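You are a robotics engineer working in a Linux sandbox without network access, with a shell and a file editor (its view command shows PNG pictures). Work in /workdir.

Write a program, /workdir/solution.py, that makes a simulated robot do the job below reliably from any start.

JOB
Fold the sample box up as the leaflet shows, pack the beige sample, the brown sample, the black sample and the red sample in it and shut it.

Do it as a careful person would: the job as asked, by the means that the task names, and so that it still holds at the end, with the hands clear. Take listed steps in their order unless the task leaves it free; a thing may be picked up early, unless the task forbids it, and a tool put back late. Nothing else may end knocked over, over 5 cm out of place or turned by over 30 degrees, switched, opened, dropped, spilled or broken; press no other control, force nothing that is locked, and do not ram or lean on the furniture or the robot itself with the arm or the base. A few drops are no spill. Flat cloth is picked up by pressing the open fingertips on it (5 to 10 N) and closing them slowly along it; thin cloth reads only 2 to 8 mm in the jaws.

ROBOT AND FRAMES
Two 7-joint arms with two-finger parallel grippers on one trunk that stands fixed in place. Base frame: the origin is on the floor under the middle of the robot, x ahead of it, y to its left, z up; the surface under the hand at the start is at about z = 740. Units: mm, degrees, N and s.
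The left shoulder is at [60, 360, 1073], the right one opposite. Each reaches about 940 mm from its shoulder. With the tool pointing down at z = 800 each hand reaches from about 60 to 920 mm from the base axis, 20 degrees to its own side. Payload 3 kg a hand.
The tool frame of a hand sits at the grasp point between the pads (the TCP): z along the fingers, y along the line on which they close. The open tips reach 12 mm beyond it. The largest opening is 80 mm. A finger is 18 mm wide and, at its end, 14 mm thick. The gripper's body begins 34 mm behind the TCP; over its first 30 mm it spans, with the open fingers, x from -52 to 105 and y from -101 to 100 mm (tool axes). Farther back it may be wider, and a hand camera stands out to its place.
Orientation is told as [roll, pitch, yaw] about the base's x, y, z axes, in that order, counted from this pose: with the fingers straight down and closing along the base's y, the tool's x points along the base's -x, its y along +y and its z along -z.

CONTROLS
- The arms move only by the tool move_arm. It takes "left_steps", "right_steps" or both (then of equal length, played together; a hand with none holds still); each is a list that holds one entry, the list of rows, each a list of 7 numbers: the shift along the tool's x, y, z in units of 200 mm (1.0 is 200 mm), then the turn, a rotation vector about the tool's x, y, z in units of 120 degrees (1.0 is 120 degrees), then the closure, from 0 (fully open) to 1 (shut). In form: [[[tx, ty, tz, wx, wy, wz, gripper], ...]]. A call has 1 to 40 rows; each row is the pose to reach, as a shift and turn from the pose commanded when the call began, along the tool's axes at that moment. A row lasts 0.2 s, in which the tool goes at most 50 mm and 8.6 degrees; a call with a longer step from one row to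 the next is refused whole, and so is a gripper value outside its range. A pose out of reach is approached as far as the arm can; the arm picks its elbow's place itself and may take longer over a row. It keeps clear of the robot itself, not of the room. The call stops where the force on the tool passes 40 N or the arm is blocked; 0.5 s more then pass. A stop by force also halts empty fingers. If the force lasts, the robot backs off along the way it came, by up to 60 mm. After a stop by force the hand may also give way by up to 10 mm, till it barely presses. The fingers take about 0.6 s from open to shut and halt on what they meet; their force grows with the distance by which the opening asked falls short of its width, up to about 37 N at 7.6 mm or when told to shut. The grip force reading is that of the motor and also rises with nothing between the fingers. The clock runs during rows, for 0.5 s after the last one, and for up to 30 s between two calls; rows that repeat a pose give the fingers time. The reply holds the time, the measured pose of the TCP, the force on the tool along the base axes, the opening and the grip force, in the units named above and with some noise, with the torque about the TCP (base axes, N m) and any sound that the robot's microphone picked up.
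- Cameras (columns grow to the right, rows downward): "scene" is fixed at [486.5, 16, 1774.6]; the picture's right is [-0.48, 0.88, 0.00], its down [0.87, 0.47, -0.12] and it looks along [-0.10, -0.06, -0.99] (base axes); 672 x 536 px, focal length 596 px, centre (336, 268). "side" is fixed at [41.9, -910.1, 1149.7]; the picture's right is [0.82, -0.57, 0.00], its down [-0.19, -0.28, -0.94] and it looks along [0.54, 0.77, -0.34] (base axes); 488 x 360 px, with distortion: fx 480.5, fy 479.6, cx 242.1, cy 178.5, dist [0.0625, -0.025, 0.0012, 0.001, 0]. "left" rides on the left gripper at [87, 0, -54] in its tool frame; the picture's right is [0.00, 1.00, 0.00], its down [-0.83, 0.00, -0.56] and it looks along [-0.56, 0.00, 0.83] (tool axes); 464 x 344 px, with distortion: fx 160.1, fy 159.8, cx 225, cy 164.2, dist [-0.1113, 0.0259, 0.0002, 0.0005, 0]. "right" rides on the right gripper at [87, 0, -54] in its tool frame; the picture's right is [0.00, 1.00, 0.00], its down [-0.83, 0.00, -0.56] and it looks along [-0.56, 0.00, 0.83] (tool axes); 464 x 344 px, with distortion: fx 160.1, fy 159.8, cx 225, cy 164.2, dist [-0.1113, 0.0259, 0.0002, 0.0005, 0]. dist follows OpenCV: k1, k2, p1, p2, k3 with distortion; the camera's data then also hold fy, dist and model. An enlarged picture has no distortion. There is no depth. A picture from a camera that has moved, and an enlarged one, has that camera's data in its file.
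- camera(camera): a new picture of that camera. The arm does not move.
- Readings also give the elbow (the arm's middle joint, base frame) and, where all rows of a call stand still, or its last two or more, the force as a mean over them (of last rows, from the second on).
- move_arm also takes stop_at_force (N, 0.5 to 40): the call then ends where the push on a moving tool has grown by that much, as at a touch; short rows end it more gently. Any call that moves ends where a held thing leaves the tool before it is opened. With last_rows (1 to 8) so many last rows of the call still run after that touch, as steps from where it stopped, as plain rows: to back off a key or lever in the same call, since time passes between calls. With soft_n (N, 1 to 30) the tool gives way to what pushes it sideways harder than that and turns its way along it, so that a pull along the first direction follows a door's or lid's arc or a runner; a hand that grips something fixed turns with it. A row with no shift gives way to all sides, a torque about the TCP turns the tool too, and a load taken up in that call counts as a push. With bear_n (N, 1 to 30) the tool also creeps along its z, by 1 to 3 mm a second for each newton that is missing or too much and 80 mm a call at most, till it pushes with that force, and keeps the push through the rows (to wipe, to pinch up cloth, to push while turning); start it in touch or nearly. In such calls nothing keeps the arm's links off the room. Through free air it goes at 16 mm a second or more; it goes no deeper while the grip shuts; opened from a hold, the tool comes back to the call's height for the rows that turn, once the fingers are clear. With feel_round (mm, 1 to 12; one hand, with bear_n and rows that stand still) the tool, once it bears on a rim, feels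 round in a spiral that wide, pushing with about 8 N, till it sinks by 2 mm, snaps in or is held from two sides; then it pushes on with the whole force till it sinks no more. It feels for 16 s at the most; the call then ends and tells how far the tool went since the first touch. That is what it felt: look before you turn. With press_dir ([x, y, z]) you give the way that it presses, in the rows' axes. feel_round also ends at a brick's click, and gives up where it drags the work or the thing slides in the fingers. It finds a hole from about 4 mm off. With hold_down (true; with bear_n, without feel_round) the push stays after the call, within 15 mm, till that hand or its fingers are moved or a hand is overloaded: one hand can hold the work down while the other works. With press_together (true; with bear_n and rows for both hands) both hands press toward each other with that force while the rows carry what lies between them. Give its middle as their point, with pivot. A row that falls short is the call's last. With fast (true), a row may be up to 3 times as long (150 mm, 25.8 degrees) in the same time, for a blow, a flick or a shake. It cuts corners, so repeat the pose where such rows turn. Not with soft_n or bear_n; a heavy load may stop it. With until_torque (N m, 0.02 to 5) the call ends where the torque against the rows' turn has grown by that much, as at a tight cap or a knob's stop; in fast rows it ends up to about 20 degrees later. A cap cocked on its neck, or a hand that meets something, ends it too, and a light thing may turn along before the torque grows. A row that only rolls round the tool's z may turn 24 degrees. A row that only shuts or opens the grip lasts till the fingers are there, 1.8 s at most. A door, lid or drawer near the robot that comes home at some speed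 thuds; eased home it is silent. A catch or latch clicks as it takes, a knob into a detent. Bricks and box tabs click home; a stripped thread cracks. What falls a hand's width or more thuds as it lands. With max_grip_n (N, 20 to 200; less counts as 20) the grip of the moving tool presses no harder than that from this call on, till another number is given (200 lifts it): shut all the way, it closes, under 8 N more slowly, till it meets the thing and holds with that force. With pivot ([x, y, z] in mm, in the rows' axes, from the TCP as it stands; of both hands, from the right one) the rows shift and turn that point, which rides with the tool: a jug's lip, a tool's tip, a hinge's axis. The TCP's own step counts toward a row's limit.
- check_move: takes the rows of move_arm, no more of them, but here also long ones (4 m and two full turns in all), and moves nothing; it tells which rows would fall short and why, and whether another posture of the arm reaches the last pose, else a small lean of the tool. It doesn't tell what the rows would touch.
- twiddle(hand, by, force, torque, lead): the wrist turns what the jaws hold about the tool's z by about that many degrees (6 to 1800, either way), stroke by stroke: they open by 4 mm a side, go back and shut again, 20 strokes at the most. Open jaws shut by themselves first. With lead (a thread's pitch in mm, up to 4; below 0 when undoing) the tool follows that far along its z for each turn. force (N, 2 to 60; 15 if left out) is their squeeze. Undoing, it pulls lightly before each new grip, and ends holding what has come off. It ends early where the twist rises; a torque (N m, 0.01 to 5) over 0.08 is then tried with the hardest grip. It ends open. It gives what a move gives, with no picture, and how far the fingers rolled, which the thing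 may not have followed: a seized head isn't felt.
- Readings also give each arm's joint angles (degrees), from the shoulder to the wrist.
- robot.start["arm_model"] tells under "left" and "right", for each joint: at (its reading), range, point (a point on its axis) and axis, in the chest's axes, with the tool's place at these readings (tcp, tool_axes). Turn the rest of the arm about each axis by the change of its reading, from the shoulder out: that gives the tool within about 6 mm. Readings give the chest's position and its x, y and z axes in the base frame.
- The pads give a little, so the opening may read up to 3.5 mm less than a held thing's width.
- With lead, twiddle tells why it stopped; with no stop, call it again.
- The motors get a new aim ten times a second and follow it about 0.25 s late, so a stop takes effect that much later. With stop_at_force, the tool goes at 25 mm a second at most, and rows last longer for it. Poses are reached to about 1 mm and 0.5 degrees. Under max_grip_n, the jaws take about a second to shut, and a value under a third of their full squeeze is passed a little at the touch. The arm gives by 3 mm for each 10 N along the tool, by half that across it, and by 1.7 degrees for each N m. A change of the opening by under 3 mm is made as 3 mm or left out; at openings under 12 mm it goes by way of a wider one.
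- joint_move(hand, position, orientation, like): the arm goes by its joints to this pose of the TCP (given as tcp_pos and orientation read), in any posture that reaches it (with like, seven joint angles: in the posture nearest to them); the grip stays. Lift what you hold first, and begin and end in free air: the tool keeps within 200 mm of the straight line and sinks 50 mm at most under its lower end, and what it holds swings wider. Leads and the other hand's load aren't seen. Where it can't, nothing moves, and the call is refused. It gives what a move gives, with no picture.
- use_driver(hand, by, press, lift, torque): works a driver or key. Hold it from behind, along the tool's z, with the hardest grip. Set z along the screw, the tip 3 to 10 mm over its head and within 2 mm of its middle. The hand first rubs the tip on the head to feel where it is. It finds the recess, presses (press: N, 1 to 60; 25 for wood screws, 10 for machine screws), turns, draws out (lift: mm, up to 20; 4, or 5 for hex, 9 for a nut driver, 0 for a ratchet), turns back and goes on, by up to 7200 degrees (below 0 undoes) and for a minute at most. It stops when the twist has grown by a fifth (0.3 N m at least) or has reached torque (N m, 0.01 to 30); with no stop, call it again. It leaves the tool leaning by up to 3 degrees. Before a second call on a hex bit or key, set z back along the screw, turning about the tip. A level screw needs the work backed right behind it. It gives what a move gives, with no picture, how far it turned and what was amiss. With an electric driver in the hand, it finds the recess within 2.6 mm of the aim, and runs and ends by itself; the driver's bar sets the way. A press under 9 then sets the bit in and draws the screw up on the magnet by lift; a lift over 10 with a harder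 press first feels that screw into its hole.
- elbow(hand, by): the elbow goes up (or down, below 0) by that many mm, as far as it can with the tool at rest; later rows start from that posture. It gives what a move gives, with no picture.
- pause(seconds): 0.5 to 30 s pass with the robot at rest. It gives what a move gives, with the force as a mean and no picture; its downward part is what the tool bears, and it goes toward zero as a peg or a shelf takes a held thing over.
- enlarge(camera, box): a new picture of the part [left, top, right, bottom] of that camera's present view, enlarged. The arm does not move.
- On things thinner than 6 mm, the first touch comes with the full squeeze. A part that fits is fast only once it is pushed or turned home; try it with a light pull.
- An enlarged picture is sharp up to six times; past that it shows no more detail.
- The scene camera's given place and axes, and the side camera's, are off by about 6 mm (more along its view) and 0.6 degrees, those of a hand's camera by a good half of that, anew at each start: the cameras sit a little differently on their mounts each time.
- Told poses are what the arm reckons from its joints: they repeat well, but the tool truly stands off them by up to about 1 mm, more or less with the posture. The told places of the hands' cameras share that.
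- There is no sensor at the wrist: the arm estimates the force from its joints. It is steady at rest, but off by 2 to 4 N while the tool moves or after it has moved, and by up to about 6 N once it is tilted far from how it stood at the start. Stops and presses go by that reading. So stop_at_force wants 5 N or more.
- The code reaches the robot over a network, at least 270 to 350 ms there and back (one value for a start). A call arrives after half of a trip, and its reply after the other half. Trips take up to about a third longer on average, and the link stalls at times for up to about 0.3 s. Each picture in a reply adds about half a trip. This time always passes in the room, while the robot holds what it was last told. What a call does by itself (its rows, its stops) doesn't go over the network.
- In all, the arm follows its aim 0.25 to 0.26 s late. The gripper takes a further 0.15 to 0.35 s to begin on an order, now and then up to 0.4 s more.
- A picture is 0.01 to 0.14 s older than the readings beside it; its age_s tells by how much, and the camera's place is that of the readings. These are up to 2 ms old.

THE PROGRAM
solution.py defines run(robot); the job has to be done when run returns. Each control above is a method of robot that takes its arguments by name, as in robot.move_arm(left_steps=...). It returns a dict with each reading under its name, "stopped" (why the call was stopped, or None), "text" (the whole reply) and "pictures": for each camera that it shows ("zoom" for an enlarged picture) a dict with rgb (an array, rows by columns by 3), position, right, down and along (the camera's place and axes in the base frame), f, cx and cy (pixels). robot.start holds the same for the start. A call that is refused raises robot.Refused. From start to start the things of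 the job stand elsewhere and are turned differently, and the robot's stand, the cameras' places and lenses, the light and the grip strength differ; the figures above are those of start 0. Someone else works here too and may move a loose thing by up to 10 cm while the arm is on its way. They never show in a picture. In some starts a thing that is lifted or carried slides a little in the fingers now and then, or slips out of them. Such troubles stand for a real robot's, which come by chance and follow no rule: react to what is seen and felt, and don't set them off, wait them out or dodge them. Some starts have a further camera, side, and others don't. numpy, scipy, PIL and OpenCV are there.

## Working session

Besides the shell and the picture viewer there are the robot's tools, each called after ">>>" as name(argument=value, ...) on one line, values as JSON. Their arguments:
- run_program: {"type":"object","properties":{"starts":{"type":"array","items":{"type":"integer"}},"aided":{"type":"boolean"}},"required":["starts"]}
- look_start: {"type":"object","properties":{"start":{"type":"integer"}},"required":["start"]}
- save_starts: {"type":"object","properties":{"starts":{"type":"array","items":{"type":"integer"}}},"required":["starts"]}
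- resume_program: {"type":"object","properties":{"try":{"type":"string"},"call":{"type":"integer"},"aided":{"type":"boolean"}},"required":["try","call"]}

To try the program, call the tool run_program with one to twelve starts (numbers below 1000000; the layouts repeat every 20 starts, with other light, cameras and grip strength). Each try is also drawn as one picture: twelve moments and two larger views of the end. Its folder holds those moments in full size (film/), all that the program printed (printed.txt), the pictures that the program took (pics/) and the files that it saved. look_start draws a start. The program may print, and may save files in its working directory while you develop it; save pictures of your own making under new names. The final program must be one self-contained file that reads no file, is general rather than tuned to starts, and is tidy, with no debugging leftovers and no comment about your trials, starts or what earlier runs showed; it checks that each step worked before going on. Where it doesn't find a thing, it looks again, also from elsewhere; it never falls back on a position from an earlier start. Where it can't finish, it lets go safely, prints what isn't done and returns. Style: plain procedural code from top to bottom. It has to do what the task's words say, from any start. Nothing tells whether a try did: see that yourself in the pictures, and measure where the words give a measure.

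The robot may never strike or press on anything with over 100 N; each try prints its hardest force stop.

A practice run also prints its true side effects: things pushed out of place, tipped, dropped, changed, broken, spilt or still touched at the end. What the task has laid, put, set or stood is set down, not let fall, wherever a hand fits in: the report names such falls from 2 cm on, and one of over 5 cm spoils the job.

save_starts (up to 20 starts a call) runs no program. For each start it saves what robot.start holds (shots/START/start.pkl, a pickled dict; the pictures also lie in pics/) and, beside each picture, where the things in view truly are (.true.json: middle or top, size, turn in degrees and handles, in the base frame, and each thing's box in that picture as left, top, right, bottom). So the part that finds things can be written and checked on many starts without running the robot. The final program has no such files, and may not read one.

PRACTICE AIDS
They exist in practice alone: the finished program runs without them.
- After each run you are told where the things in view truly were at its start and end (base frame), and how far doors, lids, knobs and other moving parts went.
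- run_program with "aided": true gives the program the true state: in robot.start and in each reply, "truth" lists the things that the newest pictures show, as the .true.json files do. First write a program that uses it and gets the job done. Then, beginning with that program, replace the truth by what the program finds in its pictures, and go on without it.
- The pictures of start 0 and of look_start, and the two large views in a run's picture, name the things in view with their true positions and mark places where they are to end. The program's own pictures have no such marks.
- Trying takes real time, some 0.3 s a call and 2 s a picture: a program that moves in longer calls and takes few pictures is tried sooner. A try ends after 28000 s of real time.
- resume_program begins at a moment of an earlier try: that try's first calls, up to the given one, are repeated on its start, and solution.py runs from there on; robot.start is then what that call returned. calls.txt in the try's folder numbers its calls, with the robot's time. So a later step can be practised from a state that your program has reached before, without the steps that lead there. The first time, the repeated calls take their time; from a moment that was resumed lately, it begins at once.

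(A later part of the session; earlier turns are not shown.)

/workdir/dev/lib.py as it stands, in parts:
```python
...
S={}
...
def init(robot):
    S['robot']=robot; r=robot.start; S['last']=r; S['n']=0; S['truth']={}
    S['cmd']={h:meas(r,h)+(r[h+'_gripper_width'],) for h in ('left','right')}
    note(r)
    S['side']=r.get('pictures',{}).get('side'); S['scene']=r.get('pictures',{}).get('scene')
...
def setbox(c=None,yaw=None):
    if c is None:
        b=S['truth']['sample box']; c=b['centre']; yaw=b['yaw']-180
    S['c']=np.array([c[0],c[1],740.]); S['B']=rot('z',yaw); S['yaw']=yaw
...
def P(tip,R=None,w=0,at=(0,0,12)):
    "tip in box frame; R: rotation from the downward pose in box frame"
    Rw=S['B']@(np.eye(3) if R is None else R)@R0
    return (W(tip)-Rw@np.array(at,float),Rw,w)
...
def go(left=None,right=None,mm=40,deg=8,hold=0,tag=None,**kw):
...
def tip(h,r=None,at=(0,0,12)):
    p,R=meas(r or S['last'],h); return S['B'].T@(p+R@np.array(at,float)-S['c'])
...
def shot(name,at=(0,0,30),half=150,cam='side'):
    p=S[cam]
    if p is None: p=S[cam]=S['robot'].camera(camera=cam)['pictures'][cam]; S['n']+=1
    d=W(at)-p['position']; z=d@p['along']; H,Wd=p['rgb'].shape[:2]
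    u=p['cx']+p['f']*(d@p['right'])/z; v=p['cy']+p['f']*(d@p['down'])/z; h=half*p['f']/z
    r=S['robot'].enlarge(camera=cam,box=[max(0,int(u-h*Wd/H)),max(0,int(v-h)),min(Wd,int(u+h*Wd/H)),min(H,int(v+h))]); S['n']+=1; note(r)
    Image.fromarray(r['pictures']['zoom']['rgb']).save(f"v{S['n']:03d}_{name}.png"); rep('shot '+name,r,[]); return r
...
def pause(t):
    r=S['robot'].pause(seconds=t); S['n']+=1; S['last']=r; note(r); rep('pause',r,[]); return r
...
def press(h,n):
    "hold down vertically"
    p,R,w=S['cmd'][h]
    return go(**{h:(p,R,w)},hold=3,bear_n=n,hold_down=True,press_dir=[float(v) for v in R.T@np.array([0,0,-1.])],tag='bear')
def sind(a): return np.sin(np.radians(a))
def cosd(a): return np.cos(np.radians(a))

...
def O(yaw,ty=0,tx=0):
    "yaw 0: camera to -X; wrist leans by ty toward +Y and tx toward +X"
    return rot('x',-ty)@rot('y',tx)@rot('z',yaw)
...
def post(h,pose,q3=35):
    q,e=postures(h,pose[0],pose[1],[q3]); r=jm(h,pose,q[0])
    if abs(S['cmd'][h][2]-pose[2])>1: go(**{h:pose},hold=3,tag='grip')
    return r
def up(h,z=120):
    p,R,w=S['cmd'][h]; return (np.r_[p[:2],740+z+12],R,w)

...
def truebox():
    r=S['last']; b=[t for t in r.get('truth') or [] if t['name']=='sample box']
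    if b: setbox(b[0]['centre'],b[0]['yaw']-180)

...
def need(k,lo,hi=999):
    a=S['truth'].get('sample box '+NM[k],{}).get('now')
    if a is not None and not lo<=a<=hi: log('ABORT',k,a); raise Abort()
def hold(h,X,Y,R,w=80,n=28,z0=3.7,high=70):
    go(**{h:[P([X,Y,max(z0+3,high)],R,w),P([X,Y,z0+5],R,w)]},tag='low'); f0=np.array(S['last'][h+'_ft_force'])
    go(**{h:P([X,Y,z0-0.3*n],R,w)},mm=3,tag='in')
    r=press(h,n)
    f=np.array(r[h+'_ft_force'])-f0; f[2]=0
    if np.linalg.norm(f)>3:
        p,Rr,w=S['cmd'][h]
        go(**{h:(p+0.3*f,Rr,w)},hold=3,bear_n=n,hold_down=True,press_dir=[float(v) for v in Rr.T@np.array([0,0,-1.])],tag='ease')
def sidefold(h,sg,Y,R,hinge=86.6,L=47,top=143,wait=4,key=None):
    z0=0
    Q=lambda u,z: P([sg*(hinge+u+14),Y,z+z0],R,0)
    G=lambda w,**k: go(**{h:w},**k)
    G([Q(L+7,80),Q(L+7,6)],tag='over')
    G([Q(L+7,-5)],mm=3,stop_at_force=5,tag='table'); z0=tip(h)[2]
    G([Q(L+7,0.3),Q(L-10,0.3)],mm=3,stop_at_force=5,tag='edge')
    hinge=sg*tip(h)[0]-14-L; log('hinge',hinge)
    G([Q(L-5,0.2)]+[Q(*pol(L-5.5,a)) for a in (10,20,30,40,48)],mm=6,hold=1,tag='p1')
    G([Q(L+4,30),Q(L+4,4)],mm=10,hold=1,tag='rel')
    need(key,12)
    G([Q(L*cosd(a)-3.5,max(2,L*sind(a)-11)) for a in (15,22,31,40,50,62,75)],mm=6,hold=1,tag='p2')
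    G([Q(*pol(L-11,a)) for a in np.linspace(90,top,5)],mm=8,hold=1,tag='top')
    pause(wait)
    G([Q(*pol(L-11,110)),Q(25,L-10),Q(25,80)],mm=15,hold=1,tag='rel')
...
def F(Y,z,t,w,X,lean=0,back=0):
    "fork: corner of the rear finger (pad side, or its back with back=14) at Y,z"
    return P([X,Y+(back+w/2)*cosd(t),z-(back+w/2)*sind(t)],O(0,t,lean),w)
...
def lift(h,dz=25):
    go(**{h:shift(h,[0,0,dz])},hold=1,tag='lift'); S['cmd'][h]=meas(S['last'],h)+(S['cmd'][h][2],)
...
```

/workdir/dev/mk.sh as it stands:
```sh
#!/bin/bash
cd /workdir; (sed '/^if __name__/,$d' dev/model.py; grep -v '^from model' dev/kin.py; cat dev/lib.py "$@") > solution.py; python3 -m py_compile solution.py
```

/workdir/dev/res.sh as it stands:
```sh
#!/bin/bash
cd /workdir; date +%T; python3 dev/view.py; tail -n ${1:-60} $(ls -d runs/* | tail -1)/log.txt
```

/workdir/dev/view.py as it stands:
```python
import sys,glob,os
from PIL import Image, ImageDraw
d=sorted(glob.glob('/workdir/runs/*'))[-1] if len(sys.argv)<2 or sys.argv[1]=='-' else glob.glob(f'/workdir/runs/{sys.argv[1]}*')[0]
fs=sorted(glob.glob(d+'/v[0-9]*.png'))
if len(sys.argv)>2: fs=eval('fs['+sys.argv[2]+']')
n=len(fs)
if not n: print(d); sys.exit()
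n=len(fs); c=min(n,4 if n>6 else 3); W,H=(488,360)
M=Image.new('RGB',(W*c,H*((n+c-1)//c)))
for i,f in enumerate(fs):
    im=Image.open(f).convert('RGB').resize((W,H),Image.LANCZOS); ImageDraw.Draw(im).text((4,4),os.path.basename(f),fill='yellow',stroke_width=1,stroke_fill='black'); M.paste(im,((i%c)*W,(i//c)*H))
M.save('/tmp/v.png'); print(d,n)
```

View /tmp/v.png

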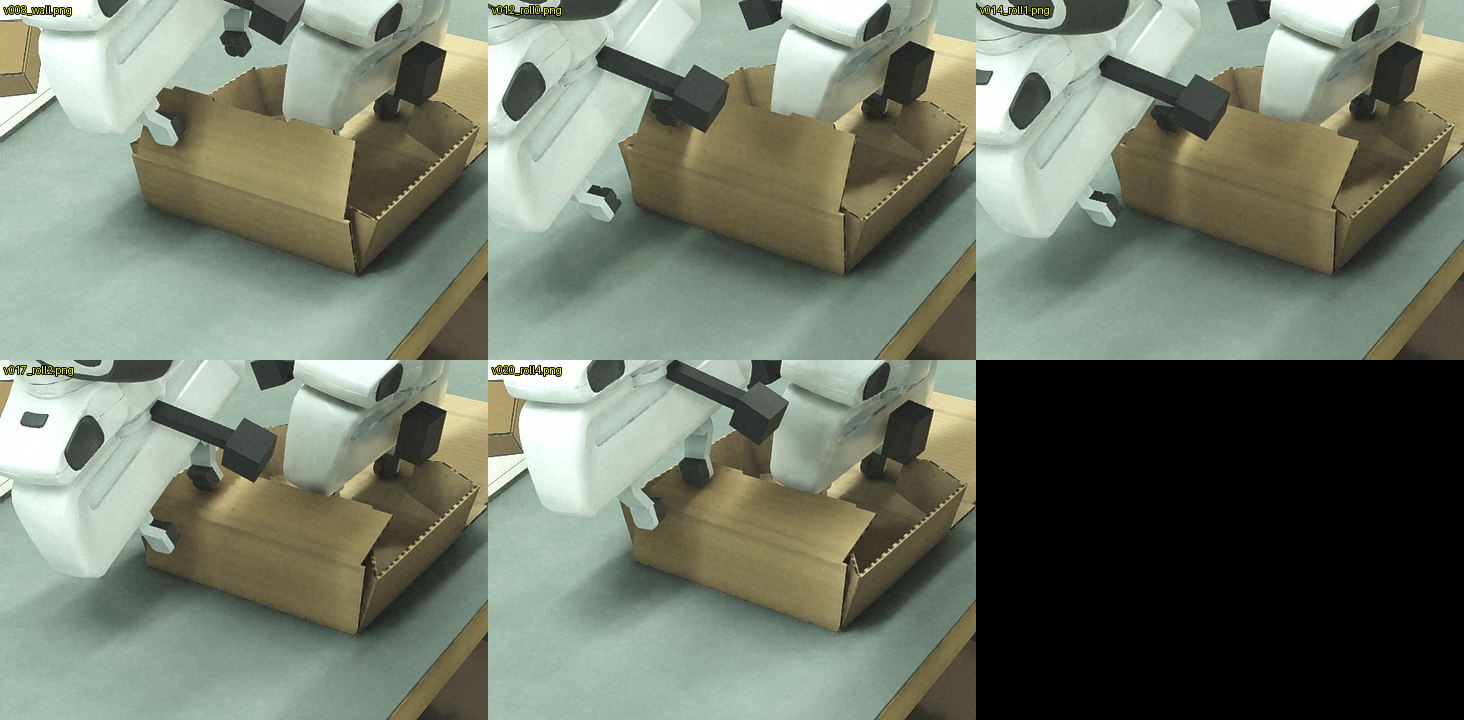

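```bash
cd /workdir
cat runs/022_start18/log.txt | cut -c1-200; head -12 runs/024_start18/log.txt | cut -c1-200; grep -n "def main" -A25 runs/022_start18/*.py | head -60; ls runs/022_start18
```

```text
[1]  55.6 L F[-0.5 -0.  -1.2] R tip[  -1.  -199.8   59.7] err[-1.   0.1 -0.3] F[ 0.7  0.2 -0.7] w0.0 g19 |   box[0. 0. 1.] dy0 tilt0 | 
[2] jm 58.1 L tip[ 0.5 89.2 60.3] err[ 0.4 -0.8  0.3] F[ 0.3  0.6 -1. ] w79.9 g0 R F[-0.3  0.2 -1.2] |   box[0. 0. 1.] dy0 tilt0 | 
[3] grip 60.6 L tip[ 0.3 89.4 60.1] err[ 0.3 -0.6  0.1] F[ 0.3  0.9 -1. ] w0.0 g17 R F[-0.3  0.2 -1. ] |   box[0. 0. 1.] dy0 tilt0 | 
[4] drag at 62.9 L tip[ 0.1 90.  13.6] err[ 0.1  0.  -0.4] F[ 0.6 -0.3 -2. ] w0.0 g17 R tip[  -0.7 -199.8   13.6] err[-0.7  0.2 -0.4] F[ 1.1  0.6 -1. ] w0.0 g19 |   box[0. 0. 1.] dy0 tilt0 | 
[5] down 64.3 L tip[ 0.3 90.2  6.5] err[0.3 0.2 3.1] F[-2.5  1.5  5.6] w0.0 g16 R tip[  -0.6 -199.8    6.1] err[-0.6  0.3  2.7] F[-0.7  1.6  9. ] w0.0 g18 |   box[0. 0. 1.] dy0 tilt0 | 
[6] drag 66.8 L tip[ 1.  74.8  7.2] err[0. 0. 0.] F[ 2.6 -0.1  3. ] w0.0 g0 R tip[  -5.2 -207.     7.4] err[0. 0. 0.] F[1.7 0.2 2.7] w0.0 g19 |   box[  0. -22.   2.] dy-2 tilt0 | stopped in row 8 (lef
[7] up 68.0 L tip[ 0.4 73.8 37.5] err[-0.5 -1.  -3.1] F[ 0.1  0.7 -2.2] w0.0 g0 R tip[  -4.6 -209.2   38.3] err[ 0.6 -2.2 -2.3] F[ 1.6  0.1 -1. ] w0.0 g19 |   box[ -1. -22.   2.] dy-2 tilt0 | 
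[8] drag at 69.8 L tip[-0.9 88.6 11.5] err[-0.9 -1.4 -2.5] F[ 1.7 -0.  -1.9] w0.0 g0 R tip[   0.3 -200.9   12.3] err[ 0.3 -0.9 -1.7] F[ 1.  -0.6 -1.2] w0.0 g19 |   box[0. 0. 2.] dy0 tilt0 | 
[9] down 71.3 L tip[ 0.  89.5  6.2] err[-0.  -0.4  2.7] F[-3.5  1.6 12.1] w0.0 g0 R tip[   0.3 -201.4    6. ] err[ 0.3 -1.4  2.6] F[-2.7  1.1 11. ] w0.0 g19 |   box[0. 0. 2.] dy0 tilt0 | 
[10] drag 72.8 L tip[ 1.1 86.1  5.7] err[0. 0. 0.] F[ 0.8 -4.1 11.7] w0.0 g0 R tip[   1.  -202.9    6.4] err[0. 0. 0.] F[-0.7 -6.1  8.4] w0.0 g19 |   box[ 1. -6.  2.] dy0 tilt0 | 
[11] up 74.1 L tip[-1.4 88.3 34.2] err[-2.4  2.2 -6.5] F[ 1.6  0.2 -2.5] w0.0 g0 R tip[  -0.5 -200.8   37.5] err[-1.5  2.1 -3.2] F[ 0.6  0.1 -1.5] w0.0 g19 |   box[ 0. -4.  2.] dy0 tilt0 | 
[12] jm 76.8 L F[ 1.   0.6 -2.8] R tip[150.4 -55.1 100. ] err[ 0.4 -0.1  0. ] F[ 0.9 -0.4 -0.9] w0.0 g19 |   box[0. 0. 2.] dy0 tilt0 | 
[13] jm 78.2 L tip[ 0.2 95.5 99.7] err[ 0.2  0.5 -0.3] F[-0.  -1.7 -3.6] w0.0 g0 R F[ 0.6 -0.5 -1.5] |   box[0. 0. 2.] dy0 tilt0 | 
[14] grip 80.7 L tip[-0.1 94.6 99.5] err[-0.2 -0.4 -0.5] F[-0.8 -0.7 -2.4] w79.9 g0 R F[ 0.7 -0.4 -1.4] |   box[0. 0. 2.] dy0 tilt0 | 
[15] low 82.1 L tip[-0.3 95.2  8.5] err[-0.3  0.2 -0.2] F[-0.7  0.  -1.5] w79.9 g0 R F[ 0.7 -0.7 -0.1] |   box[0. 0. 2.] dy0 tilt0 | 
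[16] in 84.0 L tip[ 0.4 95.2  4.2] err[0.3 0.2 8.9] F[-8.2  4.9 19.7] w79.9 g0 R F[ 1.1 -0.5 -0.6] |   box[ 1. -1.  1.] dy0 tilt0 | 
[17] bear 85.6 L tip[ 0.7 95.1  4.1] err[0. 0. 0.] F[-9.5  5.5 27.2] w79.9 g0 R F[ 1.1 -0.5 -0.5] |   box[ 1. -1.  1.] dy0 tilt0 | 
[18] ease 87.3 L tip[ 0.6 95.1  3.9] err[0. 0. 0.] F[-3.7  1.4 27.2] w79.9 g0 R F[ 1.1 -0.5 -0.7] |   box[ 1. -1.  1.] dy0 tilt0 | 
[19] over 88.8 L F[-4.5  1.1 28.6] R tip[154.8 -55.5   7.4] err[ 0.2 -0.6  1.4] F[ 0.5 -1.2  0.5] w0.0 g19 |   box[ 1. -1.  1.] dy0 tilt0 | 
[20] table 90.5 L F[-3.9  1.2 27.3] R tip[154.3 -55.4   1.1] err[0. 0. 0.] F[0.8 0.3 0. ] w0.0 g19 |   box[ 1. -1.  1.] dy0 tilt0 | stopped in row 4 (right hand): the force on the tool changed by as m
[21] edge 92.5 L F[-4.1  1.5 28.2] R tip[147.3 -54.8   1.1] err[0. 0. 0.] F[ 1.1 -0.1 -1.4] w0.0 g19 |   box[-0. -1.  1.] dy0 tilt0 | stopped in row 6 (right hand): the force on the tool changed by as
hinge 86.26458399001854
[22] p1 95.6 L F[-4.1  0.7 28.1] R tip[131.2 -55.9  33.8] err[ 3.1 -1.   1.9] F[8.2 0.2 0.8] w0.0 g19 | sF=44  box[-1. -1.  1.] dy-1 tilt0 | 
[23] rel 98.0 L F[-3.9  0.9 27.9] R tip[151.1 -54.9   5.5] err[-0.2  0.   0.4] F[ 1.7 -0.2  0.2] w0.0 g19 | sF=18  box[-1. -1.  1.] dy-1 tilt0 | 
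[24] p2 101.8 L F[-4.1  0.8 27.9] R tip[110.  -54.8  36. ] err[1.1 0.1 0.5] F[ 4.6 -0.3 -2.5] w0.0 g19 | sF=76  box[-1. -1.  1.] dy-1 tilt0 | 
[25] top 104.9 L F[-3.8  1.  27.7] R tip[ 72.5 -54.4  26.9] err[1.4 0.5 4.6] F[ 3.6 -0.2  6.8] w0.0 g19 | sF=136 efF=-3 ebF=-3  box[-1. -1.  1.] dy-1 tilt0 | 
[26] pause 111.8 L F[-3.9  0.9 27.7] R F[ 3.4 -0.   6. ] | sF=137 efF=-6 ebF=-6  box[-1. -1.  1.] dy-1 tilt0 | 
[27] rel 114.4 L F[-4.  1. 28.] R tip[125.9 -54.8  81. ] err[ 0.6  0.1 -0.1] F[ 1.5 -0.9 -0.8] w0.0 g19 | sF=80  box[-1. -1.  1.] dy-1 tilt0 | 
[28] over 117.1 L F[-3.8  0.  27.6] R tip[-155.2  -55.9    6.6] err[-0.5 -1.   0.6] F[ 0.9 -0.7  0.1] w0.0 g19 | sF=80  box[-1. -1.  1.] dy-1 tilt0 | 
[29] table 118.8 L F[-3.5  1.4 28.1] R tip[-154.6  -56.     1.5] err[0. 0. 0.] F[1.4 0.6 0.3] w0.0 g19 | sF=80  box[-1. -1.  1.] dy-1 tilt0 | stopped in row 4 (right hand): the force on the tool chang
[30] edge 120.7 L F[-2.9  1.  27.6] R tip[-148.5  -55.     1.8] err[0. 0. 0.] F[ 1.4 -0.8  0.2] w0.0 g18 | sF=80  box[-0. -1.  1.] dy0 tilt0 | stopped in row 6 (right hand): the force on the tool chan
hinge 87.45632329076852
[31] p1 123.8 L F[-1.3  1.2 29.5] R tip[-133.   -56.5   31.1] err[-3.7 -1.5 -1.2] F[-7.8 -3.5  0.1] w0.0 g19 | sF=80 sN=38  box[ 3. -1.  1.] dy0 tilt0 | 
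[32] rel 126.1 L F[-0.3  0.4 27. ] R tip[-152.1  -54.8    5.1] err[ 0.4  0.1 -0.4] F[1.2 0.1 0.2] w0.0 g19 | sF=80 sN=14  box[ 3. -1.  1.] dy0 tilt0 | 
[33] p2 129.7 L F[ 0.2  0.4 26.5] R tip[-111.6  -54.6   37.2] err[-1.5  0.3  1.3] F[-5.5 -0.4  4.8] w0.0 g19 | sF=80 sN=72  box[ 3. -1.  1.] dy0 tilt0 | 
[34] top 133.0 L F[ 0.2  0.5 26.7] R tip[-72.4 -54.3  25.7] err[-0.1  0.6  3. ] F[-2.1 -0.1  7.9] w0.0 g19 | sF=80 sN=137 efN=-4 ebN=-4  box[ 3. -1.  1.] dy0 tilt0 | 
[35] pause 139.8 L F[ 0.2  0.5 26.6] R F[-1.6 -0.2  7.3] | sF=80 sN=138 efN=-6 ebN=-6  box[ 3. -1.  1.] dy0 tilt0 | 
[36] rel 142.5 L F[-0.1  0.9 27.2] R tip[-126.4  -55.2   81.2] err[ 0.1 -0.3 -0.3] F[ 0.8  0.1 -0.6] w0.0 g19 | sF=80 sN=81  box[ 3. -1.  1.] dy0 tilt0 | 
[37] at ear 144.5 L F[ 0.6  2.3 26.8] R tip[-116.7 -106.9   26.2] err[-0.3 -0.5 -0.8] F[2.2 0.2 0.3] w0.0 g19 | sF=80 sN=81  box[0. 0. 1.] dy0 tilt0 | 
[38] eartop 147.2 L F[-0.7 -0.1 -0.2] R tip[-56.1 -99.8  25. ] err[0. 0. 0.] F[ 0.7  0.7 -0.3] w0.0 g18 | sF=80 sN=91 ebN=13  box[29. 24.  1.] dy6 tilt0 | stopped in row 10 (left hand): the force on t
[39] rel 149.5 L F[-1.7 -1.5 -1.2] R tip[-53.8 -81.7  79.9] err[-0.7 -0.1 -0.1] F[ 1.6 -0.1 -0.5] w0.0 g19 | sF=80 sN=81 ebN=9  box[37. 28.  2.] dy7 tilt0 | 
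[40] at ear 152.0 L F[-1.7 -1.4 -1.3] R tip[ 117.1 -106.4   27.4] err[ 0.7 -0.   0.4] F[ 1.   0.3 -0.7] w0.0 g18 | sN=81  box[37. 28.  2.] dy7 tilt0 | 
[41] eartop 156.3 L F[-1.7 -1.2 -1.6] R tip[ 59.9 -56.1  27.2] err[0.  0.2 0.2] F[ 0.3 -1.4 -0.4] w0.0 g20 | sF=80 sN=81 ebN=9  box[37. 28.  2.] dy7 tilt0 | 
[42] rel 158.6 L F[-1.9 -0.8 -1.3] R tip[ 52.9 -81.3  79.6] err[-0.2  0.2 -0.4] F[-0.3  0.9  0. ] w0.0 g19 | sN=81 ebN=9  box[37. 28.  2.] dy7 tilt0 | 
[43] away 160.1 L F[-1.9 -0.8 -1.6] R tip[  59.3 -129.1  100.1] err[-0.8  0.8  0.1] F[1.2 0.9 0. ] w0.0 g19 | sF=80 sN=81 ebN=9  box[37. 28.  2.] dy7 tilt0 | 
[44] away 162.2 L tip[  4.4 211.   99.5] err[ 4.3 11.2 -0.5] F[ 0.1  0.7 -1.8] w79.9 g0 R F[ 0.5 -0.3 -0.6] | ebN=9  box[37. 28.  2.] dy7 tilt0 | 
[45] jm 165.1 L tip[100.2 129.7  99.9] err[ 0.2 -0.3 -0.1] F[-1.   0.9 -0.6] w79.9 g0 R F[ 1.4  0.8 -0.2] | sF=80 ebN=9  box[0. 0. 2.] dy0 tilt0 | 
[46] grip 167.6 L tip[100.3 130.2  99.8] err[ 0.3  0.2 -0.2] F[-0.2  0.5 -0.8] w0.0 g19 R F[ 1.4  0.9 -0.3] | ebN=9  box[0. 0. 2.] dy0 tilt0 | 
[47] jm 170.7 L F[-1.3 -0.1 -0.8] R tip[  -0.3 -109.9   99.7] err[-0.3  0.2 -0.3] F[-0.3 -0.6  0.8] w0.0 g19 | sF=80 sN=81 ebN=9  box[0. 0. 2.] dy0 tilt0 | 
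[48] grip 173.0 L F[-1.3 -0.  -0.9] R tip[  -0.3 -109.9   99.7] err[-0.3  0.1 -0.3] F[-0.2 -0.7  0.9] w79.9 g0 | sF=80 sN=81 ebN=9  box[0. 0. 2.] dy0 tilt0 | 
[49] low 174.6 L F[-0.5  0.6 -1. ] R tip[  -0.1 -109.4    9.4] err[-0.1  0.6  0.7] F[-0.1 -0.1  0.5] w79.9 g0 | sF=80 sN=81 ebN=9  box[0. 0. 2.] dy0 tilt0 | 
[50] in 176.2 L F[-0.4  0.9 -1.1] R tip[   0.7 -109.5    4.5] err[0.7 0.4 6.8] F[-4.8 -1.9 15.7] w79.6 g0 | sF=80 sN=81 ebN=9  box[0. 0. 1.] dy0 tilt0 | 
[51] bear 177.8 L F[-0.4  0.9 -1.1] R tip[   0.8 -109.6    4.4] err[0. 0. 0.] F[-6.2 -2.5 18.8] w79.6 g0 | sF=80 sN=81 ebN=9  box[ 1.  -0.1  1. ] dy0 tilt0 | 
[52] ease 179.5 L F[-0.4  0.9 -1.1] R tip[   0.9 -109.6    4.4] err[0. 0. 0.] F[-0.9  0.  18.9] w79.6 g0 | sF=80 sN=81 ebN=9  box[ 1.  -0.1  1. ] dy0 tilt0 | 
[53] at ear 181.2 L tip[116.3 106.1  27.4] err[-0.1 -0.4  0.4] F[ 0.4 -0.3 -1.2] w0.0 g19 R F[-1.6 -0.1 19.7] | sF=80 ebN=9  box[ 1.  -0.1  1. ] dy0 tilt0 | 
[54] eartop 185.5 L tip[59.5 56.6 27.4] err[-0.4  0.1  0.4] F[-1.3 -0.  -1. ] w0.0 g19 R F[-1.9 -4.4 19.7] | sF=74 efF=154 ebN=9  box[-2.4 -2.7  1. ] dy2 tilt0 | 
[55] rel 187.8 L tip[53.1 82.3 80.2] err[-0.1  0.8  0.2] F[-0.5  0.7 -2.8] w0.0 g19 R F[-2.  -4.5 20. ] | sF=72 efF=84 ebN=9  box[-2.4 -2.7  1. ] dy2 tilt0 | 
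[56] at ear 190.4 L tip[-117.   106.8   26.5] err[-0.6  0.4 -0.5] F[-0.8  0.2 -0.6] w0.0 g19 R F[-0.8 -3.1 18.7] | sN=81 ebN=9  box[-2.4 -2.7  1. ] dy2 tilt0 | 
[57] eartop 194.7 L tip[-60.   56.9  27.4] err[-0.1  0.5  0.4] F[ 0.2  1.7 -0.3] w0.0 g19 R F[-0.5 -2.3 19.3] | sN=81 efF=84 efN=144 ebN=9  box[-1.4 -2.9  1. ] dy1 tilt0 | 
[58] rel 196.9 L tip[-53.5  82.   79.7] err[-0.3  0.5 -0.3] F[ 0.4 -0.2 -1.3] w0.0 g19 R F[-0.5 -2.4 19.2] | sN=76 efF=84 efN=78 ebN=9  box[-1.4 -2.9  1. ] dy1 tilt0 | 
[59] away 198.6 L tip[-50.6 200.1  99.8] err[-0.7  0.1 -0.2] F[-0.7  0.4 -0.9] w0.0 g19 R F[-1.1 -2.6 19.5] | sF=72 sN=76 ebN=9  box[-1.4 -2.9  1. ] dy1 tilt0 | 
[60] away 200.0 L F[-0.   0.8 -1.3] R tip[  -1.  -110.7   70.5] err[-1.8 -1.1 -9.7] F[ 1.6  0.4 -0.1] w79.9 g0 | sF=72 sN=76 efN=78 ebN=9  box[-2.4 -2.7  2. ] dy1 tilt0 | 
[62] shot ears  | sF=72 sN=76 efN=78 ebN=9  box[-2.4 -2.7  2. ] dy1 tilt0 | 
[64] shot ears  | sF=72 sN=76 efN=78 ebN=9  box[-2.4 -2.7  2. ] dy1 tilt0 | 
[1] at ear 144.4 L F[-0.9  2.7 30.1] R tip[ -89.2 -121.9   13.4] err[1.4 0.2 0.4] F[ 2.  -0.  -0.2] w36.0 g0 | sN=81  box[0. 0. 1.] dy0 tilt0 | 
[2] ear1 149.0 L F[ 0.7  2.6 27.1] R tip[-24.8 -87.2  22.3] err[0.8 0.9 0.3] F[-0.9 -1.  -1.5] w36.0 g0 | sN=78 ebN=92  box[0. 0. 1.] dy0 tilt0 | 
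[3] eartop 152.4 L F[ 0.7  2.5 27.1] R tip[-42.2 -54.8  22.1] err[1.2 0.7 0.1] F[ 1.5 -0.6 -0.1] w36.0 g0 | sF=80 sN=70 ebN=152  box[0. 0. 1.] dy0 tilt0 | 
[4] rel 154.7 L F[ 0.6  2.5 27.3] R tip[-23.8 -85.5  79.3] err[ 0.8  0.6 -0.7] F[ 0.4 -0.3 -0.6] w36.0 g0 | sF=80 sN=70 ebN=82  box[0. 0. 1.] dy0 tilt0 | 
[5] at ear 157.0 L F[ 0.1  2.3 27.9] R tip[  91.7 -121.2   12.7] err[ 1.1  1.  -0.3] F[1.2 0.4 0. ] w36.0 g0 | sF=80  box[0. 0. 1.] dy0 tilt0 | 
[6] ear1 160.8 L F[ 0.6  2.  26.6] R tip[ 26.4 -87.5  22. ] err[0.8 0.7 0. ] F[ 2.1 -1.  -0.2] w36.0 g0 | sF=78 ebF=91 ebN=82  box[0. 0. 1.] dy0 tilt0 | 
[7] eartop 164.3 L F[ 0.6  2.4 27. ] R tip[ 44.  -54.4  22.1] err[0.6 1.2 0.1] F[-1.4 -0.8 -0.7] w36.0 g0 | sF=70 sN=70 ebF=155 ebN=82  box[0. 0. 1.] dy0 tilt0 | 
[8] rel 166.6 L F[-1.5  1.7 29.9] R tip[ 25.3 -85.2  79.5] err[ 0.7  1.  -0.5] F[ 1.1  0.1 -1.8] w36.0 g0 | sF=70 sN=70 ebF=84 ebN=82  box[0. 0. 1.] dy0 tilt0 | 
[9] away 168.1 L F[ 0.5  3.2 27.2] R tip[  60.7 -128.7   99.9] err[ 0.7  1.2 -0.2] F[ 0.6  0.4 -0.2] w0.0 g18 | sF=70 sN=70 ebF=84  box[0. 0. 1.] dy0 tilt0 | 
[10] away 170.2 L tip[ -2.7 202.2  87.2] err[ -2.5   2.2 -12.8] F[ 0.2 -1.8 -2.7] w79.9 g0 R F[ 0.3  0.2 -0.4] | sF=70 ebF=84  box[-2.  0.  2.] dy0 tilt0 | 
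[11] jm 173.1 L tip[ 80.4 129.6  99.5] err[ 0.4 -0.3 -0.5] F[ 0.6  1.1 -1.8] w79.9 g0 R F[ 1.3  0.4 -1.1] | sF=70 ebF=84 ebN=82  box[0. 0. 2.] dy0 tilt0 | 
[12] grip 175.3 L tip[ 80.2 129.6  99.5] err[ 0.2 -0.3 -0.5] F[ 0.6  1.2 -1.8] w35.6 g0 R F[ 1.1  0.5 -1.1] | sF=70 ebF=84 ebN=82  box[0. 0. 2.] dy0 tilt0 | 
313:def main(robot):
314-    init(robot); S['both']=1
315-    setbox([500,-123],-14)
316-    go(right=[P([0,0,60],O(0),0),P([0,-200,60],O(0),0)])
317-    post('left',P([0,90,60],O(0,12,15),0))
318-    drag(np.array([520,0]),0)
319-    drag(np.array([520,0]),0)
320-    HL=O(0,0,10); RR=O(90,-5); RL=O(-90,5)
321-    post('right',P([150,-55,100],RR,0))
322-    post('left',P([0,95,100],HL,80))
323-    hold('left',0,95,HL)
324-    sidefold('right',1,-55,RR,top=144,wait=6,key="sF")
325-    sidefold('right',-1,-55,RR,top=144,wait=6,key="sN")
326-    truebox()
327-    ear('right',-1,-1,RR,125)
328-    ear('right',1,-1,RR,125)
329-    go(right=[up('right',100),P([60,-130,100],RR,0)],tag='away')
330-    go(left=[up('left',30),up('left',100),P([0,200,100],HL,80)],tag='away')
331-    truebox()
332-    post('left',P([100,130,100],RL,0))
333-    post('right',P([0,-110,100],HL,80))
334-    hold('right',0,-110,HL,n=20)
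335-    ear('left',1,1,RL,125)
336-    ear('left',-1,1,RL,125)
337-    go(left=[up('left',100),P([-50,200,100],RL,0)],tag='away')
338-    go(right=[up('right',30),up('right',80)],tag='away')
calls.txt
film
film.png
joints.txt
log.txt
pics
printed.txt
solution.py
v062_ears.png
v064_ears.png
```

```bash
cd /workdir; cat > dev/e3.py <<'EOF'
def main(robot):
    init(robot); S['both']=1
    setbox(); RR=O(90,-5); S['cmd']['right']=S['cmd']['right'][:2]+(0,)
    sidefold('right',1,-55,RR,top=172,wait=10,key="sF")
    sidefold('right',-1,-55,RR,top=146,wait=30,key="sN")
    pause(20)
    shot('s',(0,0,30),150)
EOF
sed -i "s/G(\[Q(L+7,-5)\],mm=3,stop_at_force=5,tag='table'); z0=tip(h)\[2\]/G([Q(L+7,-5)],mm=1.5,stop_at_force=5,tag='table'); z0=tip(h)[2]/" dev/lib.py
dev/mk.sh dev/e3.py
```

```text
(no output)
```

>>> resume_program(try="022_start18", call=41, aided=true)

```text
start 18: the program ran to its end; ended at 131 s after 14 calls; force stops 1, the hardest at 40 N; side effects: sample box is still touched; sample box inner is still touched; picture: runs/029_start18/film.png
truly, at the start (base frame, mm): sample box middle [500.0, -123.0, 741.0], turned 166.0 degrees; sample middle [681.0, 218.0, 749.0], turned 77.0 degrees; sample box inside top [500.0, -125.0, 743.0], turned 166.0 degrees; sample middle [537.0, 168.0, 749.0], turned 127.0 degrees; sample middle [688.0, 109.0, 749.0], turned -169.0 degrees; sample middle [444.0, 159.0, 749.0], turned -108.0 degrees; sample box back wall middle [476.0, -226.0, 741.0], turned to -0.0 degrees (shut 90.0, open 0.0); sample box right back ear middle [369.0, -200.0, 741.0], turned to 0.0 degrees (shut 90.0, open 0.0); sample box left back ear middle [583.0, -251.0, 741.0], turned to 0.0 degrees (shut 90.0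, open 0.0); sample box right side middle [393.0, -98.0, 741.0], turned to -0.0 degrees (shut 90.0, open 0.0); sample box left side middle [607.0, -149.0, 741.0], turned to 0.0 degrees (shut 90.0, open 0.0); sample box lid middle [452.0, -323.0, 741.0], turned to -0.0 degrees (shut 90.0, open 0.0); sample box front wall middle [525.0, -21.0, 741.0], turned to -0.0 degrees (shut 90.0, open 0.0); sample box right lid wing middle [354.0, -303.0, 741.0], turned to 0.0 degrees (shut 90.0, open 0.0); sample box left lid wing middle [549.0, -349.0, 741.0], turned to 0.0 degrees (shut 90.0, open 0.0); sample box wall top middle [531.0, 5.0, 741.0], turned to -0.0 degrees (shut 90.0, open 0.0)
truly, at the end (base frame, mm): sample box middle [522.0, -5.0, 741.0], turned -180.0 degrees; sample middle [701.0, 330.0, 749.0], turned 180.0 degrees; sample box inside top [522.0, -6.0, 743.0], turned -180.0 degrees; sample middle [520.0, 330.0, 749.0], turned 180.0 degrees; sample middle [610.0, 330.0, 749.0], turned -180.0 degrees; sample middle [429.0, 330.0, 749.0], turned 0.0 degrees; sample box front wall middle [522.0, 101.0, 741.0], turned to -0.0 degrees (shut 90.0, open 0.0); sample box wall top middle [522.0, 127.0, 741.0], turned to -0.5 degrees (shut 90.0, open 0.0); sample box inner wall middle [522.0, 154.0, 741.0], turned to 0.6 degrees (shut 90.0, open 0.0); sample box right back ear middle [413.0, -110.0, 744.0], turned to 0.1 degrees (shut 90.0, open 0.0); sample box right side middle [412.0, -5.0, 744.0], turned to 6.3 degrees (shut 90.0, open 0.0); sample box left front ear middle [623.0, 98.0, 766.0], turned to -34.0 degrees (shut 90.0, open 0.0); sample box right front ear middle [412.0, 102.0, 744.0], turned to 0.2 degrees (shut 90.0, open 0.0); sample box left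 side middle [607.0, -4.0, 765.0], turned to 93.7 degrees (shut 90.0, open 0.0); sample box right lid wing middle [423.0, -213.0, 742.0], turned to 0.4 degrees (shut 90.0, open 0.0); sample box back wall middle [523.0, -110.0, 741.0], turned to 0.0 degrees (shut 90.0, open 0.0)
truly, parts that move: sample box back wall turns from 90 (shut) to 0 (open) degrees: -0 at the start, -0.2 to 0.2 on the way, 0 at the end; sample box right back ear turns from 90 (shut) to 0 (open) degrees: 0 at the start, 0 to 0.1 on the way, 0.1 at the end; sample box left back ear turns from 90 (shut) to 0 (open) degrees: 0 at the start, -67.7 to 0 on the way, -37.8 at the end; sample box right side turns from 90 (shut) to 0 (open) degrees: -0 at the start, -0 to 6.3 on the way, 6.3 at the end; sample box left side turns from 90 (shut) to 0 (open) degrees: 0 at the start, 0 to 157.4 on the way, 93.7 at the end; sample box lid turns from 90 (shut) to 0 (open) degrees: -0 at the start, -0 to 0.1 on the way, 0.1 at the end; sample box front wall turns from 90 (shut) to 0 (open) degrees: -0 at the start, -0.1 to -0 on the way, -0 at the end; sample box right lid wing turns from 90 (shut) to 0 (open) degrees: 0 at the start, 0 to 0.4 on the way, 0.4 at the end
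```

```bash
cd /workdir; dev/res.sh 40 | cut -c1-200
```

```text
23:48:08
/workdir/runs/029_start18
[1] over 88.9 L F[-3.4  1.2 26.1] R tip[154.8 -55.5   6.1] err[ 0.1 -0.5  0.1] F[ 0.3 -0.4 -0.5] w0.0 g19 |   box[0. 0. 1.] dy0 tilt0 | 
[2] table 91.2 L F[-3.9  1.2 27.2] R tip[154.2 -55.6   1.3] err[0. 0. 0.] F[ 0.5  0.2 -0.3] w0.0 g19 |   box[0. 0. 1.] dy0 tilt0 | stopped in row 7 (right hand): the force on the tool changed by as mu
[3] edge 93.3 L F[-3.9  1.2 27.4] R tip[146.4 -55.2   1.7] err[0. 0. 0.] F[ 4.1 -0.2  0.1] w0.0 g18 |   box[0. 0. 1.] dy0 tilt0 | stopped in row 6 (right hand): the force on the tool changed by as muc
hinge 85.39255286929483
[4] p1 96.3 L F[-5.5  2.2 28.9] R tip[130.9 -56.7  33.3] err[ 3.6 -1.8  1.2] F[ 9.3 -1.9  0.2] w0.0 g19 | sF=43  box[-2.  0.  1.] dy-1 tilt0 | 
[5] rel 98.6 L F[-5.2  1.8 28.2] R tip[150.3 -55.    4.6] err[-0.1 -0.1 -0.7] F[ 0.5 -0.5 -0.1] w0.0 g19 | sF=17  box[-2.  0.  1.] dy-1 tilt0 | 
[6] p2 102.2 L F[-5.5  1.9 28.6] R tip[108.9 -54.3  35.5] err[ 0.8  0.6 -0.2] F[ 5.3  1.  -1.6] w0.0 g19 | sF=76  box[-2.  0.  1.] dy-1 tilt0 | 
[7] top 105.4 L F[-4.1  1.7 27.1] R tip[ 66.9 -53.4  20. ] err[ 3.2  1.5 13.6] F[-0.7 -5.4 27.6] w0.0 g19 | sF=147 efF=-26 ebF=-26  box[-2.  0.  1.] dy-1 tilt0 | 
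[8] pause 116.2 L F[-4.7  2.4 27.4] R F[-0.1 -3.  17.9] | sF=157 efF=-62 ebF=-68  box[-2.  0.  1.] dy-1 tilt0 | 
[9] rel 119.1 L F[-5.1  2.1 28.5] R tip[124.1 -54.8  80.8] err[-0.3  0.1 -0.5] F[ 0.2 -0.4 -0.2] w0.0 g19 | sF=94 efF=-34 ebF=-38  box[-2.  0.  1.] dy-1 tilt0 | 
[10] over 121.9 L F[-5.1  1.  28. ] R tip[-154.8  -53.6    5.9] err[-0.2  1.3 -0.1] F[ 0.  -0.8 -0.2] w0.0 g19 | sF=94 efF=-34  box[-2.  0.  1.] dy-1 tilt0 | 
[11] table 123.8 L F[-4.9  1.4 28.1] R tip[-155.1  -53.9    1.5] err[0. 0. 0.] F[ 0.5  0.8 -0.5] w0.0 g19 | sF=94 efF=-34  box[-2.  0.  1.] dy-1 tilt0 | stopped in row 5 (right hand): the force on the
[12] edge 125.6 L F[-4.3  0.9 27.6] R tip[-149.5  -55.1    1.6] err[0. 0. 0.] F[ 0.  -0.4  0. ] w0.0 g19 | sF=94 efF=-34  box[-2.  0.  1.] dy-1 tilt0 | stopped in row 5 (right hand): the force on the 
hinge 88.5171474176434
[13] p1 128.7 L F[-1.3  1.5 28.6] R tip[-130.4  -54.6   32.1] err[-0.1  0.4 -0.2] F[ 1.2 -0.2 -0.2] w0.0 g19 | sF=94 sN=6 efF=-34  box[1. 0. 1.] dy0 tilt0 | 
[14] rel 130.9 L F[-1.2  1.5 28.3] R tip[-153.5  -55.4    4.7] err[ 0.  -0.4 -0.8] F[ 0.2 -0.3  0.2] w0.0 g18 | sF=94 sN=6 efF=-34  box[1. 0. 1.] dy0 tilt0 | 
ABORT sN 6.3
```

```bash
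cd /workdir
cat >> dev/lib.py <<'EOF'
def bear(h,way,n,d,**k):
    return go(**{h:way},bear_n=n,press_dir=[float(v) for v in S['cmd'][h][1].T@S['B']@np.array(d,float)],**k)
def frontwall(h='left'):
    G=lambda p,**k: go(**{h:p},**k); hinge=81.6; L=102.4; z0=0
    Q=lambda u,z: F(hinge+u,z+z0,0,0,45,6,14)
    G([Q(L+7,80),Q(L+7,10),Q(L+7,4)],hold=2,tag='over')
    G([Q(L+7,-5)],mm=1.2,stop_at_force=5,tag='table'); z0=tip(h)[2]
    if S['last']['right_ft_force'][2]<15: press('right',28)
    G([Q(L+7,0.3),Q(L-2,0.3)],mm=3,hold=1,tag='edge')
    bear(h,[Q(L-2,0.3)]*3+[Q(L-2-z*z/110,z) for z in (3,8,14,20,27,34)],9,[0,-1,0],tag='p1')
    H=lambda u,z,t=20,X=45,lean=0: P([X,hinge+u-40*cosd(t),z+z0+40*sind(t)],O(0,t,lean),80)
    G([Q(L+10,45),H(L+8,45),H(L+8,6)],mm=20,hold=1,tag='rel')
    need('top',3)
    G([H(96,7),H(82,18),H(66,42),H(42,62,20,50,0),H(14,68,20,50,0),H(0,70,20,50,0)],mm=8,hold=15,tag='hook')
    shot('wall',(0,90,50),120)
    G([H(45,66,20,50,0),H(75,66,20,50,0),H(75,110,20,50,0)],mm=15,hold=1,tag='rel')
EOF
cat > dev/e3.py <<'EOF'
def main(robot):
    init(robot); S['both']=1
    setbox(); lift('right'); go(right=up('right',110)); HR=O(90,-8)
    post('right',P([0,-66,110],HR,0)); truebox()
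    go(right=P([0,-66,22],HR,0),hold=1,tag='above')
    go(right=P([0,-66,8],HR,0),mm=3,hold=1,tag='ears')
    shot('hold',(0,0,40),140)
    hold('right',0,-66,HR,0,28,high=8)
    frontwall()
    h='left'; G=lambda p,**k: go(**{h:p},**k)
    B=lambda Y,z,t=25: F(Y,z,t,70,50,0,14)
    C=lambda Y,z,t,w: F(Y,z,t,w,50,0)
    G([B(150,125),B(150,70),B(118,76)],mm=20,hold=1,tag='behind')
    G([B(90,82),B(65,79)],mm=8,hold=1,tag='roll0')
    G([B(52,66)],mm=8,hold=1,tag='roll1')
    shot('roll1',(0,90,50),120)
    G([C(47,55,25,70)],mm=8,hold=1,tag='roll2')
    G([C(47,55,25,44)],mm=3,hold=3,tag='roll2b')
    shot('roll2',(0,90,50),120)
    G([C(42,40,12,44)],mm=6,hold=1,tag='roll3')
    G([C(41,25,0,44)],mm=6,hold=1,tag='roll4')
    shot('roll4',(0,90,50),120)
EOF
dev/mk.sh dev/e3.py
```

```text
(no output)
```

>>> resume_program(try="024_start18", call=91, aided=true)

```text
start 18: the program ran to its end; ended at 253 s after 17 calls; force stops 0; side effects: sample box right back ear is still touched; sample box left back ear is still touched; picture: runs/030_start18/film.png
truly, at the start (base frame, mm): sample box middle [500.0, -123.0, 741.0], turned 166.0 degrees; sample middle [681.0, 218.0, 749.0], turned 77.0 degrees; sample box inside top [500.0, -125.0, 743.0], turned 166.0 degrees; sample middle [537.0, 168.0, 749.0], turned 127.0 degrees; sample middle [688.0, 109.0, 749.0], turned -169.0 degrees; sample middle [444.0, 159.0, 749.0], turned -108.0 degrees; sample box back wall middle [476.0, -226.0, 741.0], turned to -0.0 degrees (shut 90.0, open 0.0); sample box right back ear middle [369.0, -200.0, 741.0], turned to 0.0 degrees (shut 90.0, open 0.0); sample box left back ear middle [583.0, -251.0, 741.0], turned to 0.0 degrees (shut 90.0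, open 0.0); sample box right side middle [393.0, -98.0, 741.0], turned to -0.0 degrees (shut 90.0, open 0.0); sample box left side middle [607.0, -149.0, 741.0], turned to 0.0 degrees (shut 90.0, open 0.0); sample box lid middle [452.0, -323.0, 741.0], turned to -0.0 degrees (shut 90.0, open 0.0); sample box front wall middle [525.0, -21.0, 741.0], turned to -0.0 degrees (shut 90.0, open 0.0); sample box right lid wing middle [354.0, -303.0, 741.0], turned to 0.0 degrees (shut 90.0, open 0.0); sample box left lid wing middle [549.0, -349.0, 741.0], turned to 0.0 degrees (shut 90.0, open 0.0); sample box wall top middle [531.0, 5.0, 741.0], turned to -0.0 degrees (shut 90.0, open 0.0)
truly, at the end (base frame, mm): sample box middle [516.0, -5.0, 741.0], turned -180.0 degrees; sample middle [701.0, 330.0, 749.0], turned 180.0 degrees; sample box inside top [516.0, -7.0, 743.0], turned -180.0 degrees; sample middle [520.0, 330.0, 749.0], turned 180.0 degrees; sample middle [610.0, 330.0, 749.0], turned -180.0 degrees; sample middle [429.0, 330.0, 749.0], turned 0.0 degrees; sample box back wall middle [517.0, -110.0, 742.0], turned to 0.6 degrees (shut 90.0, open 0.0); sample box inner wall middle [516.0, 154.0, 742.0], turned to 0.3 degrees (shut 90.0, open 0.0); sample box wall top middle [516.0, 127.0, 742.0], turned to 0.1 degrees (shut 90.0, open 0.0); sample box left back ear middle [587.0, -86.0, 773.0], turned to 82.7 degrees (shut 90.0, open 0.0); sample box right back ear middle [450.0, -88.0, 770.0], turned to 80.3 degrees (shut 90.0, open 0.0); sample box front wall middle [516.0, 100.0, 742.0], turned to -0.1 degrees (shut 90.0, open 0.0); sample box left front ear middle [584.0, 77.0, 774.0], turned to 83.7 degrees (shut 90.0, open 0.0); sample box left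 side middle [612.0, -5.0, 764.0], turned to 68.8 degrees (shut 90.0, open 0.0); sample box right side middle [425.0, -5.0, 765.0], turned to 76.8 degrees (shut 90.0, open 0.0); sample box right front ear middle [453.0, 77.0, 771.0], turned to 81.9 degrees (shut 90.0, open 0.0)
truly, parts that move: sample box back wall turns from 90 (shut) to 0 (open) degrees: -0 at the start, -0 to 0.6 on the way, 0.6 at the end; sample box right back ear turns from 90 (shut) to 0 (open) degrees: 0 at the start, 0 to 81.9 on the way, 80.3 at the end; sample box left back ear turns from 90 (shut) to 0 (open) degrees: 0 at the start, 0 to 84.1 on the way, 82.7 at the end; sample box right side turns from 90 (shut) to 0 (open) degrees: -0 at the start, -0 to 77.6 on the way, 76.8 at the end; sample box left side turns from 90 (shut) to 0 (open) degrees: 0 at the start, 0 to 71.5 on the way, 68.8 at the end; sample box lid turns from 90 (shut) to 0 (open) degrees: -0 at the start, -0.3 to -0 on the way, -0.3 at the end; sample box front wall turns from 90 (shut) to 0 (open) degrees: -0 at the start, -0.1 to 9.7 on the way, -0.1 at the end; sample box right lid wing turns from 90 (shut) to 0 (open) degrees: 0 at the start, 0 to 0 on the way, 0 at the end
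```

```bash
cd /workdir; dev/res.sh 40 | cut -c1-240
```

```text
23:51:41
/workdir/runs/030_start18 1
[1] lift 223.6 L F[ 0.6 -0.1 -2.1] R tip[  7.9 -78.6  17. ] err[ -2.8  -2.9 -12.3] F[ 0.4 -0.  -0.5] w60.1 g0 | sF=72 sN=73 efF=84 ebF=84 ebN=82  box[-1. -1.  1.] dy0 tilt0 | 
[2]  225.1 L F[-0.4  0.  -1.4] R tip[  7.7 -78.3 110.8] err[-0.3  0.3  0.6] F[-0.4 -0.3 -0.8] w60.1 g0 | sF=72 sN=73 efF=84 ebF=84 ebN=82  box[-1. -1.  1.] dy0 tilt0 | 
[3] jm 227.7 L F[-0.6  0.1 -3.1] R tip[ -0.1 -65.6 109.8] err[-0.1  0.4 -0.2] F[ 1.4 -1.   1. ] w60.1 g0 | sF=72 sN=73 efF=84 ebF=84 ebN=82  box[-1. -1.  1.] dy0 tilt0 | 
[4] grip 230.3 L F[-0.5  0.2 -3.1] R tip[  0.  -65.6 109.8] err[ 0.   0.4 -0.2] F[ 1.5 -0.9  1. ] w0.0 g19 | sF=72 sN=73 efF=84 ebF=84 ebN=82  box[-1. -1.  1.] dy0 tilt0 | 
[5] above 232.0 L F[-0.  -0.3 -2.6] R tip[  0.3 -65.6  21.9] err[ 0.3  0.4 -0.1] F[0.8 0.2 0.1] w0.0 g18 | sF=72 sN=73 efF=84 efN=82 ebF=84 ebN=82  box[0. 0. 1.] dy0 tilt0 | 
[6] ears 234.1 L F[-0.1 -0.3 -2.7] R tip[  0.7 -65.6  10.4] err[0.6 0.4 2.4] F[ 0.2 -0.9  6.7] w0.0 g19 | sF=71 sN=73 efF=84 efN=82 ebF=84 ebN=82  box[0. 0. 1.] dy0 tilt0 | 
[8] shot hold  | sF=71 sN=73 efF=84 efN=82 ebF=84 ebN=82  box[0. 0. 1.] dy0 tilt0 | 
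[9] low 236.7 L F[-0.1 -0.3 -2.7] R tip[  0.7 -66.4  10.3] err[ 0.6 -0.4  1.6] F[ 0.9 -1.2  4.9] w0.0 g19 | sF=71 sN=73 efF=84 efN=82 ebF=83 ebN=80  box[0. 0. 1.] dy0 tilt0 | 
[10] in 238.6 L F[-0.1 -0.3 -2.7] R tip[  5.4 -66.2  10.1] err[ 5.1 -0.2 14.8] F[ 0.2 -4.4 31.6] w0.0 g19 | sF=67 sN=78 efF=84 efN=82 ebF=82 ebN=81  box[0. 0. 1.] dy0 tilt0 | 
[11] bear 240.3 L F[-0.2 -0.3 -2.7] R tip[  5.2 -66.1  10.1] err[0. 0. 0.] F[ 0.2 -4.6 27.1] w0.0 g19 | sF=68 sN=77 efF=84 efN=82 ebF=82 ebN=81  box[0. 0. 1.] dy0 tilt0 | 
[12] ease 242.0 L F[-0.2 -0.3 -2.7] R tip[  4.3 -66.5   9.7] err[0. 0. 0.] F[ 2.3 -2.1 27. ] w0.0 g19 | sF=68 sN=77 efF=84 efN=82 ebF=83 ebN=81  box[0. 0. 1.] dy0 tilt0 | 
[13] over 244.1 L tip[ 45.6 204.8   4.2] err[ 0.6 -0.2  0.2] F[-0.  -0.6 -1.7] w0.0 g18 R F[ 1.9 -2.6 26.7] | sF=68 sN=77 efF=84 ebF=82 ebN=81  box[0. 0. 1.] dy0 tilt0 | 
[14] table 246.1 L tip[ 44.6 205.    1.1] err[0. 0. 0.] F[-0.5  0.1 -1.3] w0.0 g18 R F[ 2.1 -2.4 26.6] | sF=69 sN=77 efF=84 ebF=82 ebN=81  box[0. 0. 1.] dy0 tilt0 | stopped in row 5 (left hand): the force on the tool changed by as much as w
[15] edge 248.0 L tip[ 45.2 196.6   0.9] err[ 0.1  0.6 -0.5] F[-1.7  3.9 -3.2] w0.0 g18 R F[ 2.  -2.7 26.7] | sF=69 sN=77 efF=84 ebF=82 ebN=81  box[0. 0. 1.] dy0 tilt0 | 
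[16] p1 250.7 L tip[ 45.8 189.1  34.7] err[0. 0. 0.] F[-0.6  6.7 -1.8] w0.0 g18 R F[ 1.7 -3.2 26.8] | sF=69 sN=77 efF=84 ebF=83 ebN=81 fw=10 top=10 in=9  box[0. 0. 1.] dy0 tilt0 | 
[17] rel 253.2 L tip[ 44.  151.3  20.8] err[-0.9 -3.1  0.1] F[-0.1  0.6 -0.8] w79.9 g0 R F[ 2.1 -2.2 27.2] | sF=69 sN=77 efF=84 efN=82 ebF=83 ebN=80  box[0. 0. 1.] dy0 tilt0 | 
ABORT top 0.1
```

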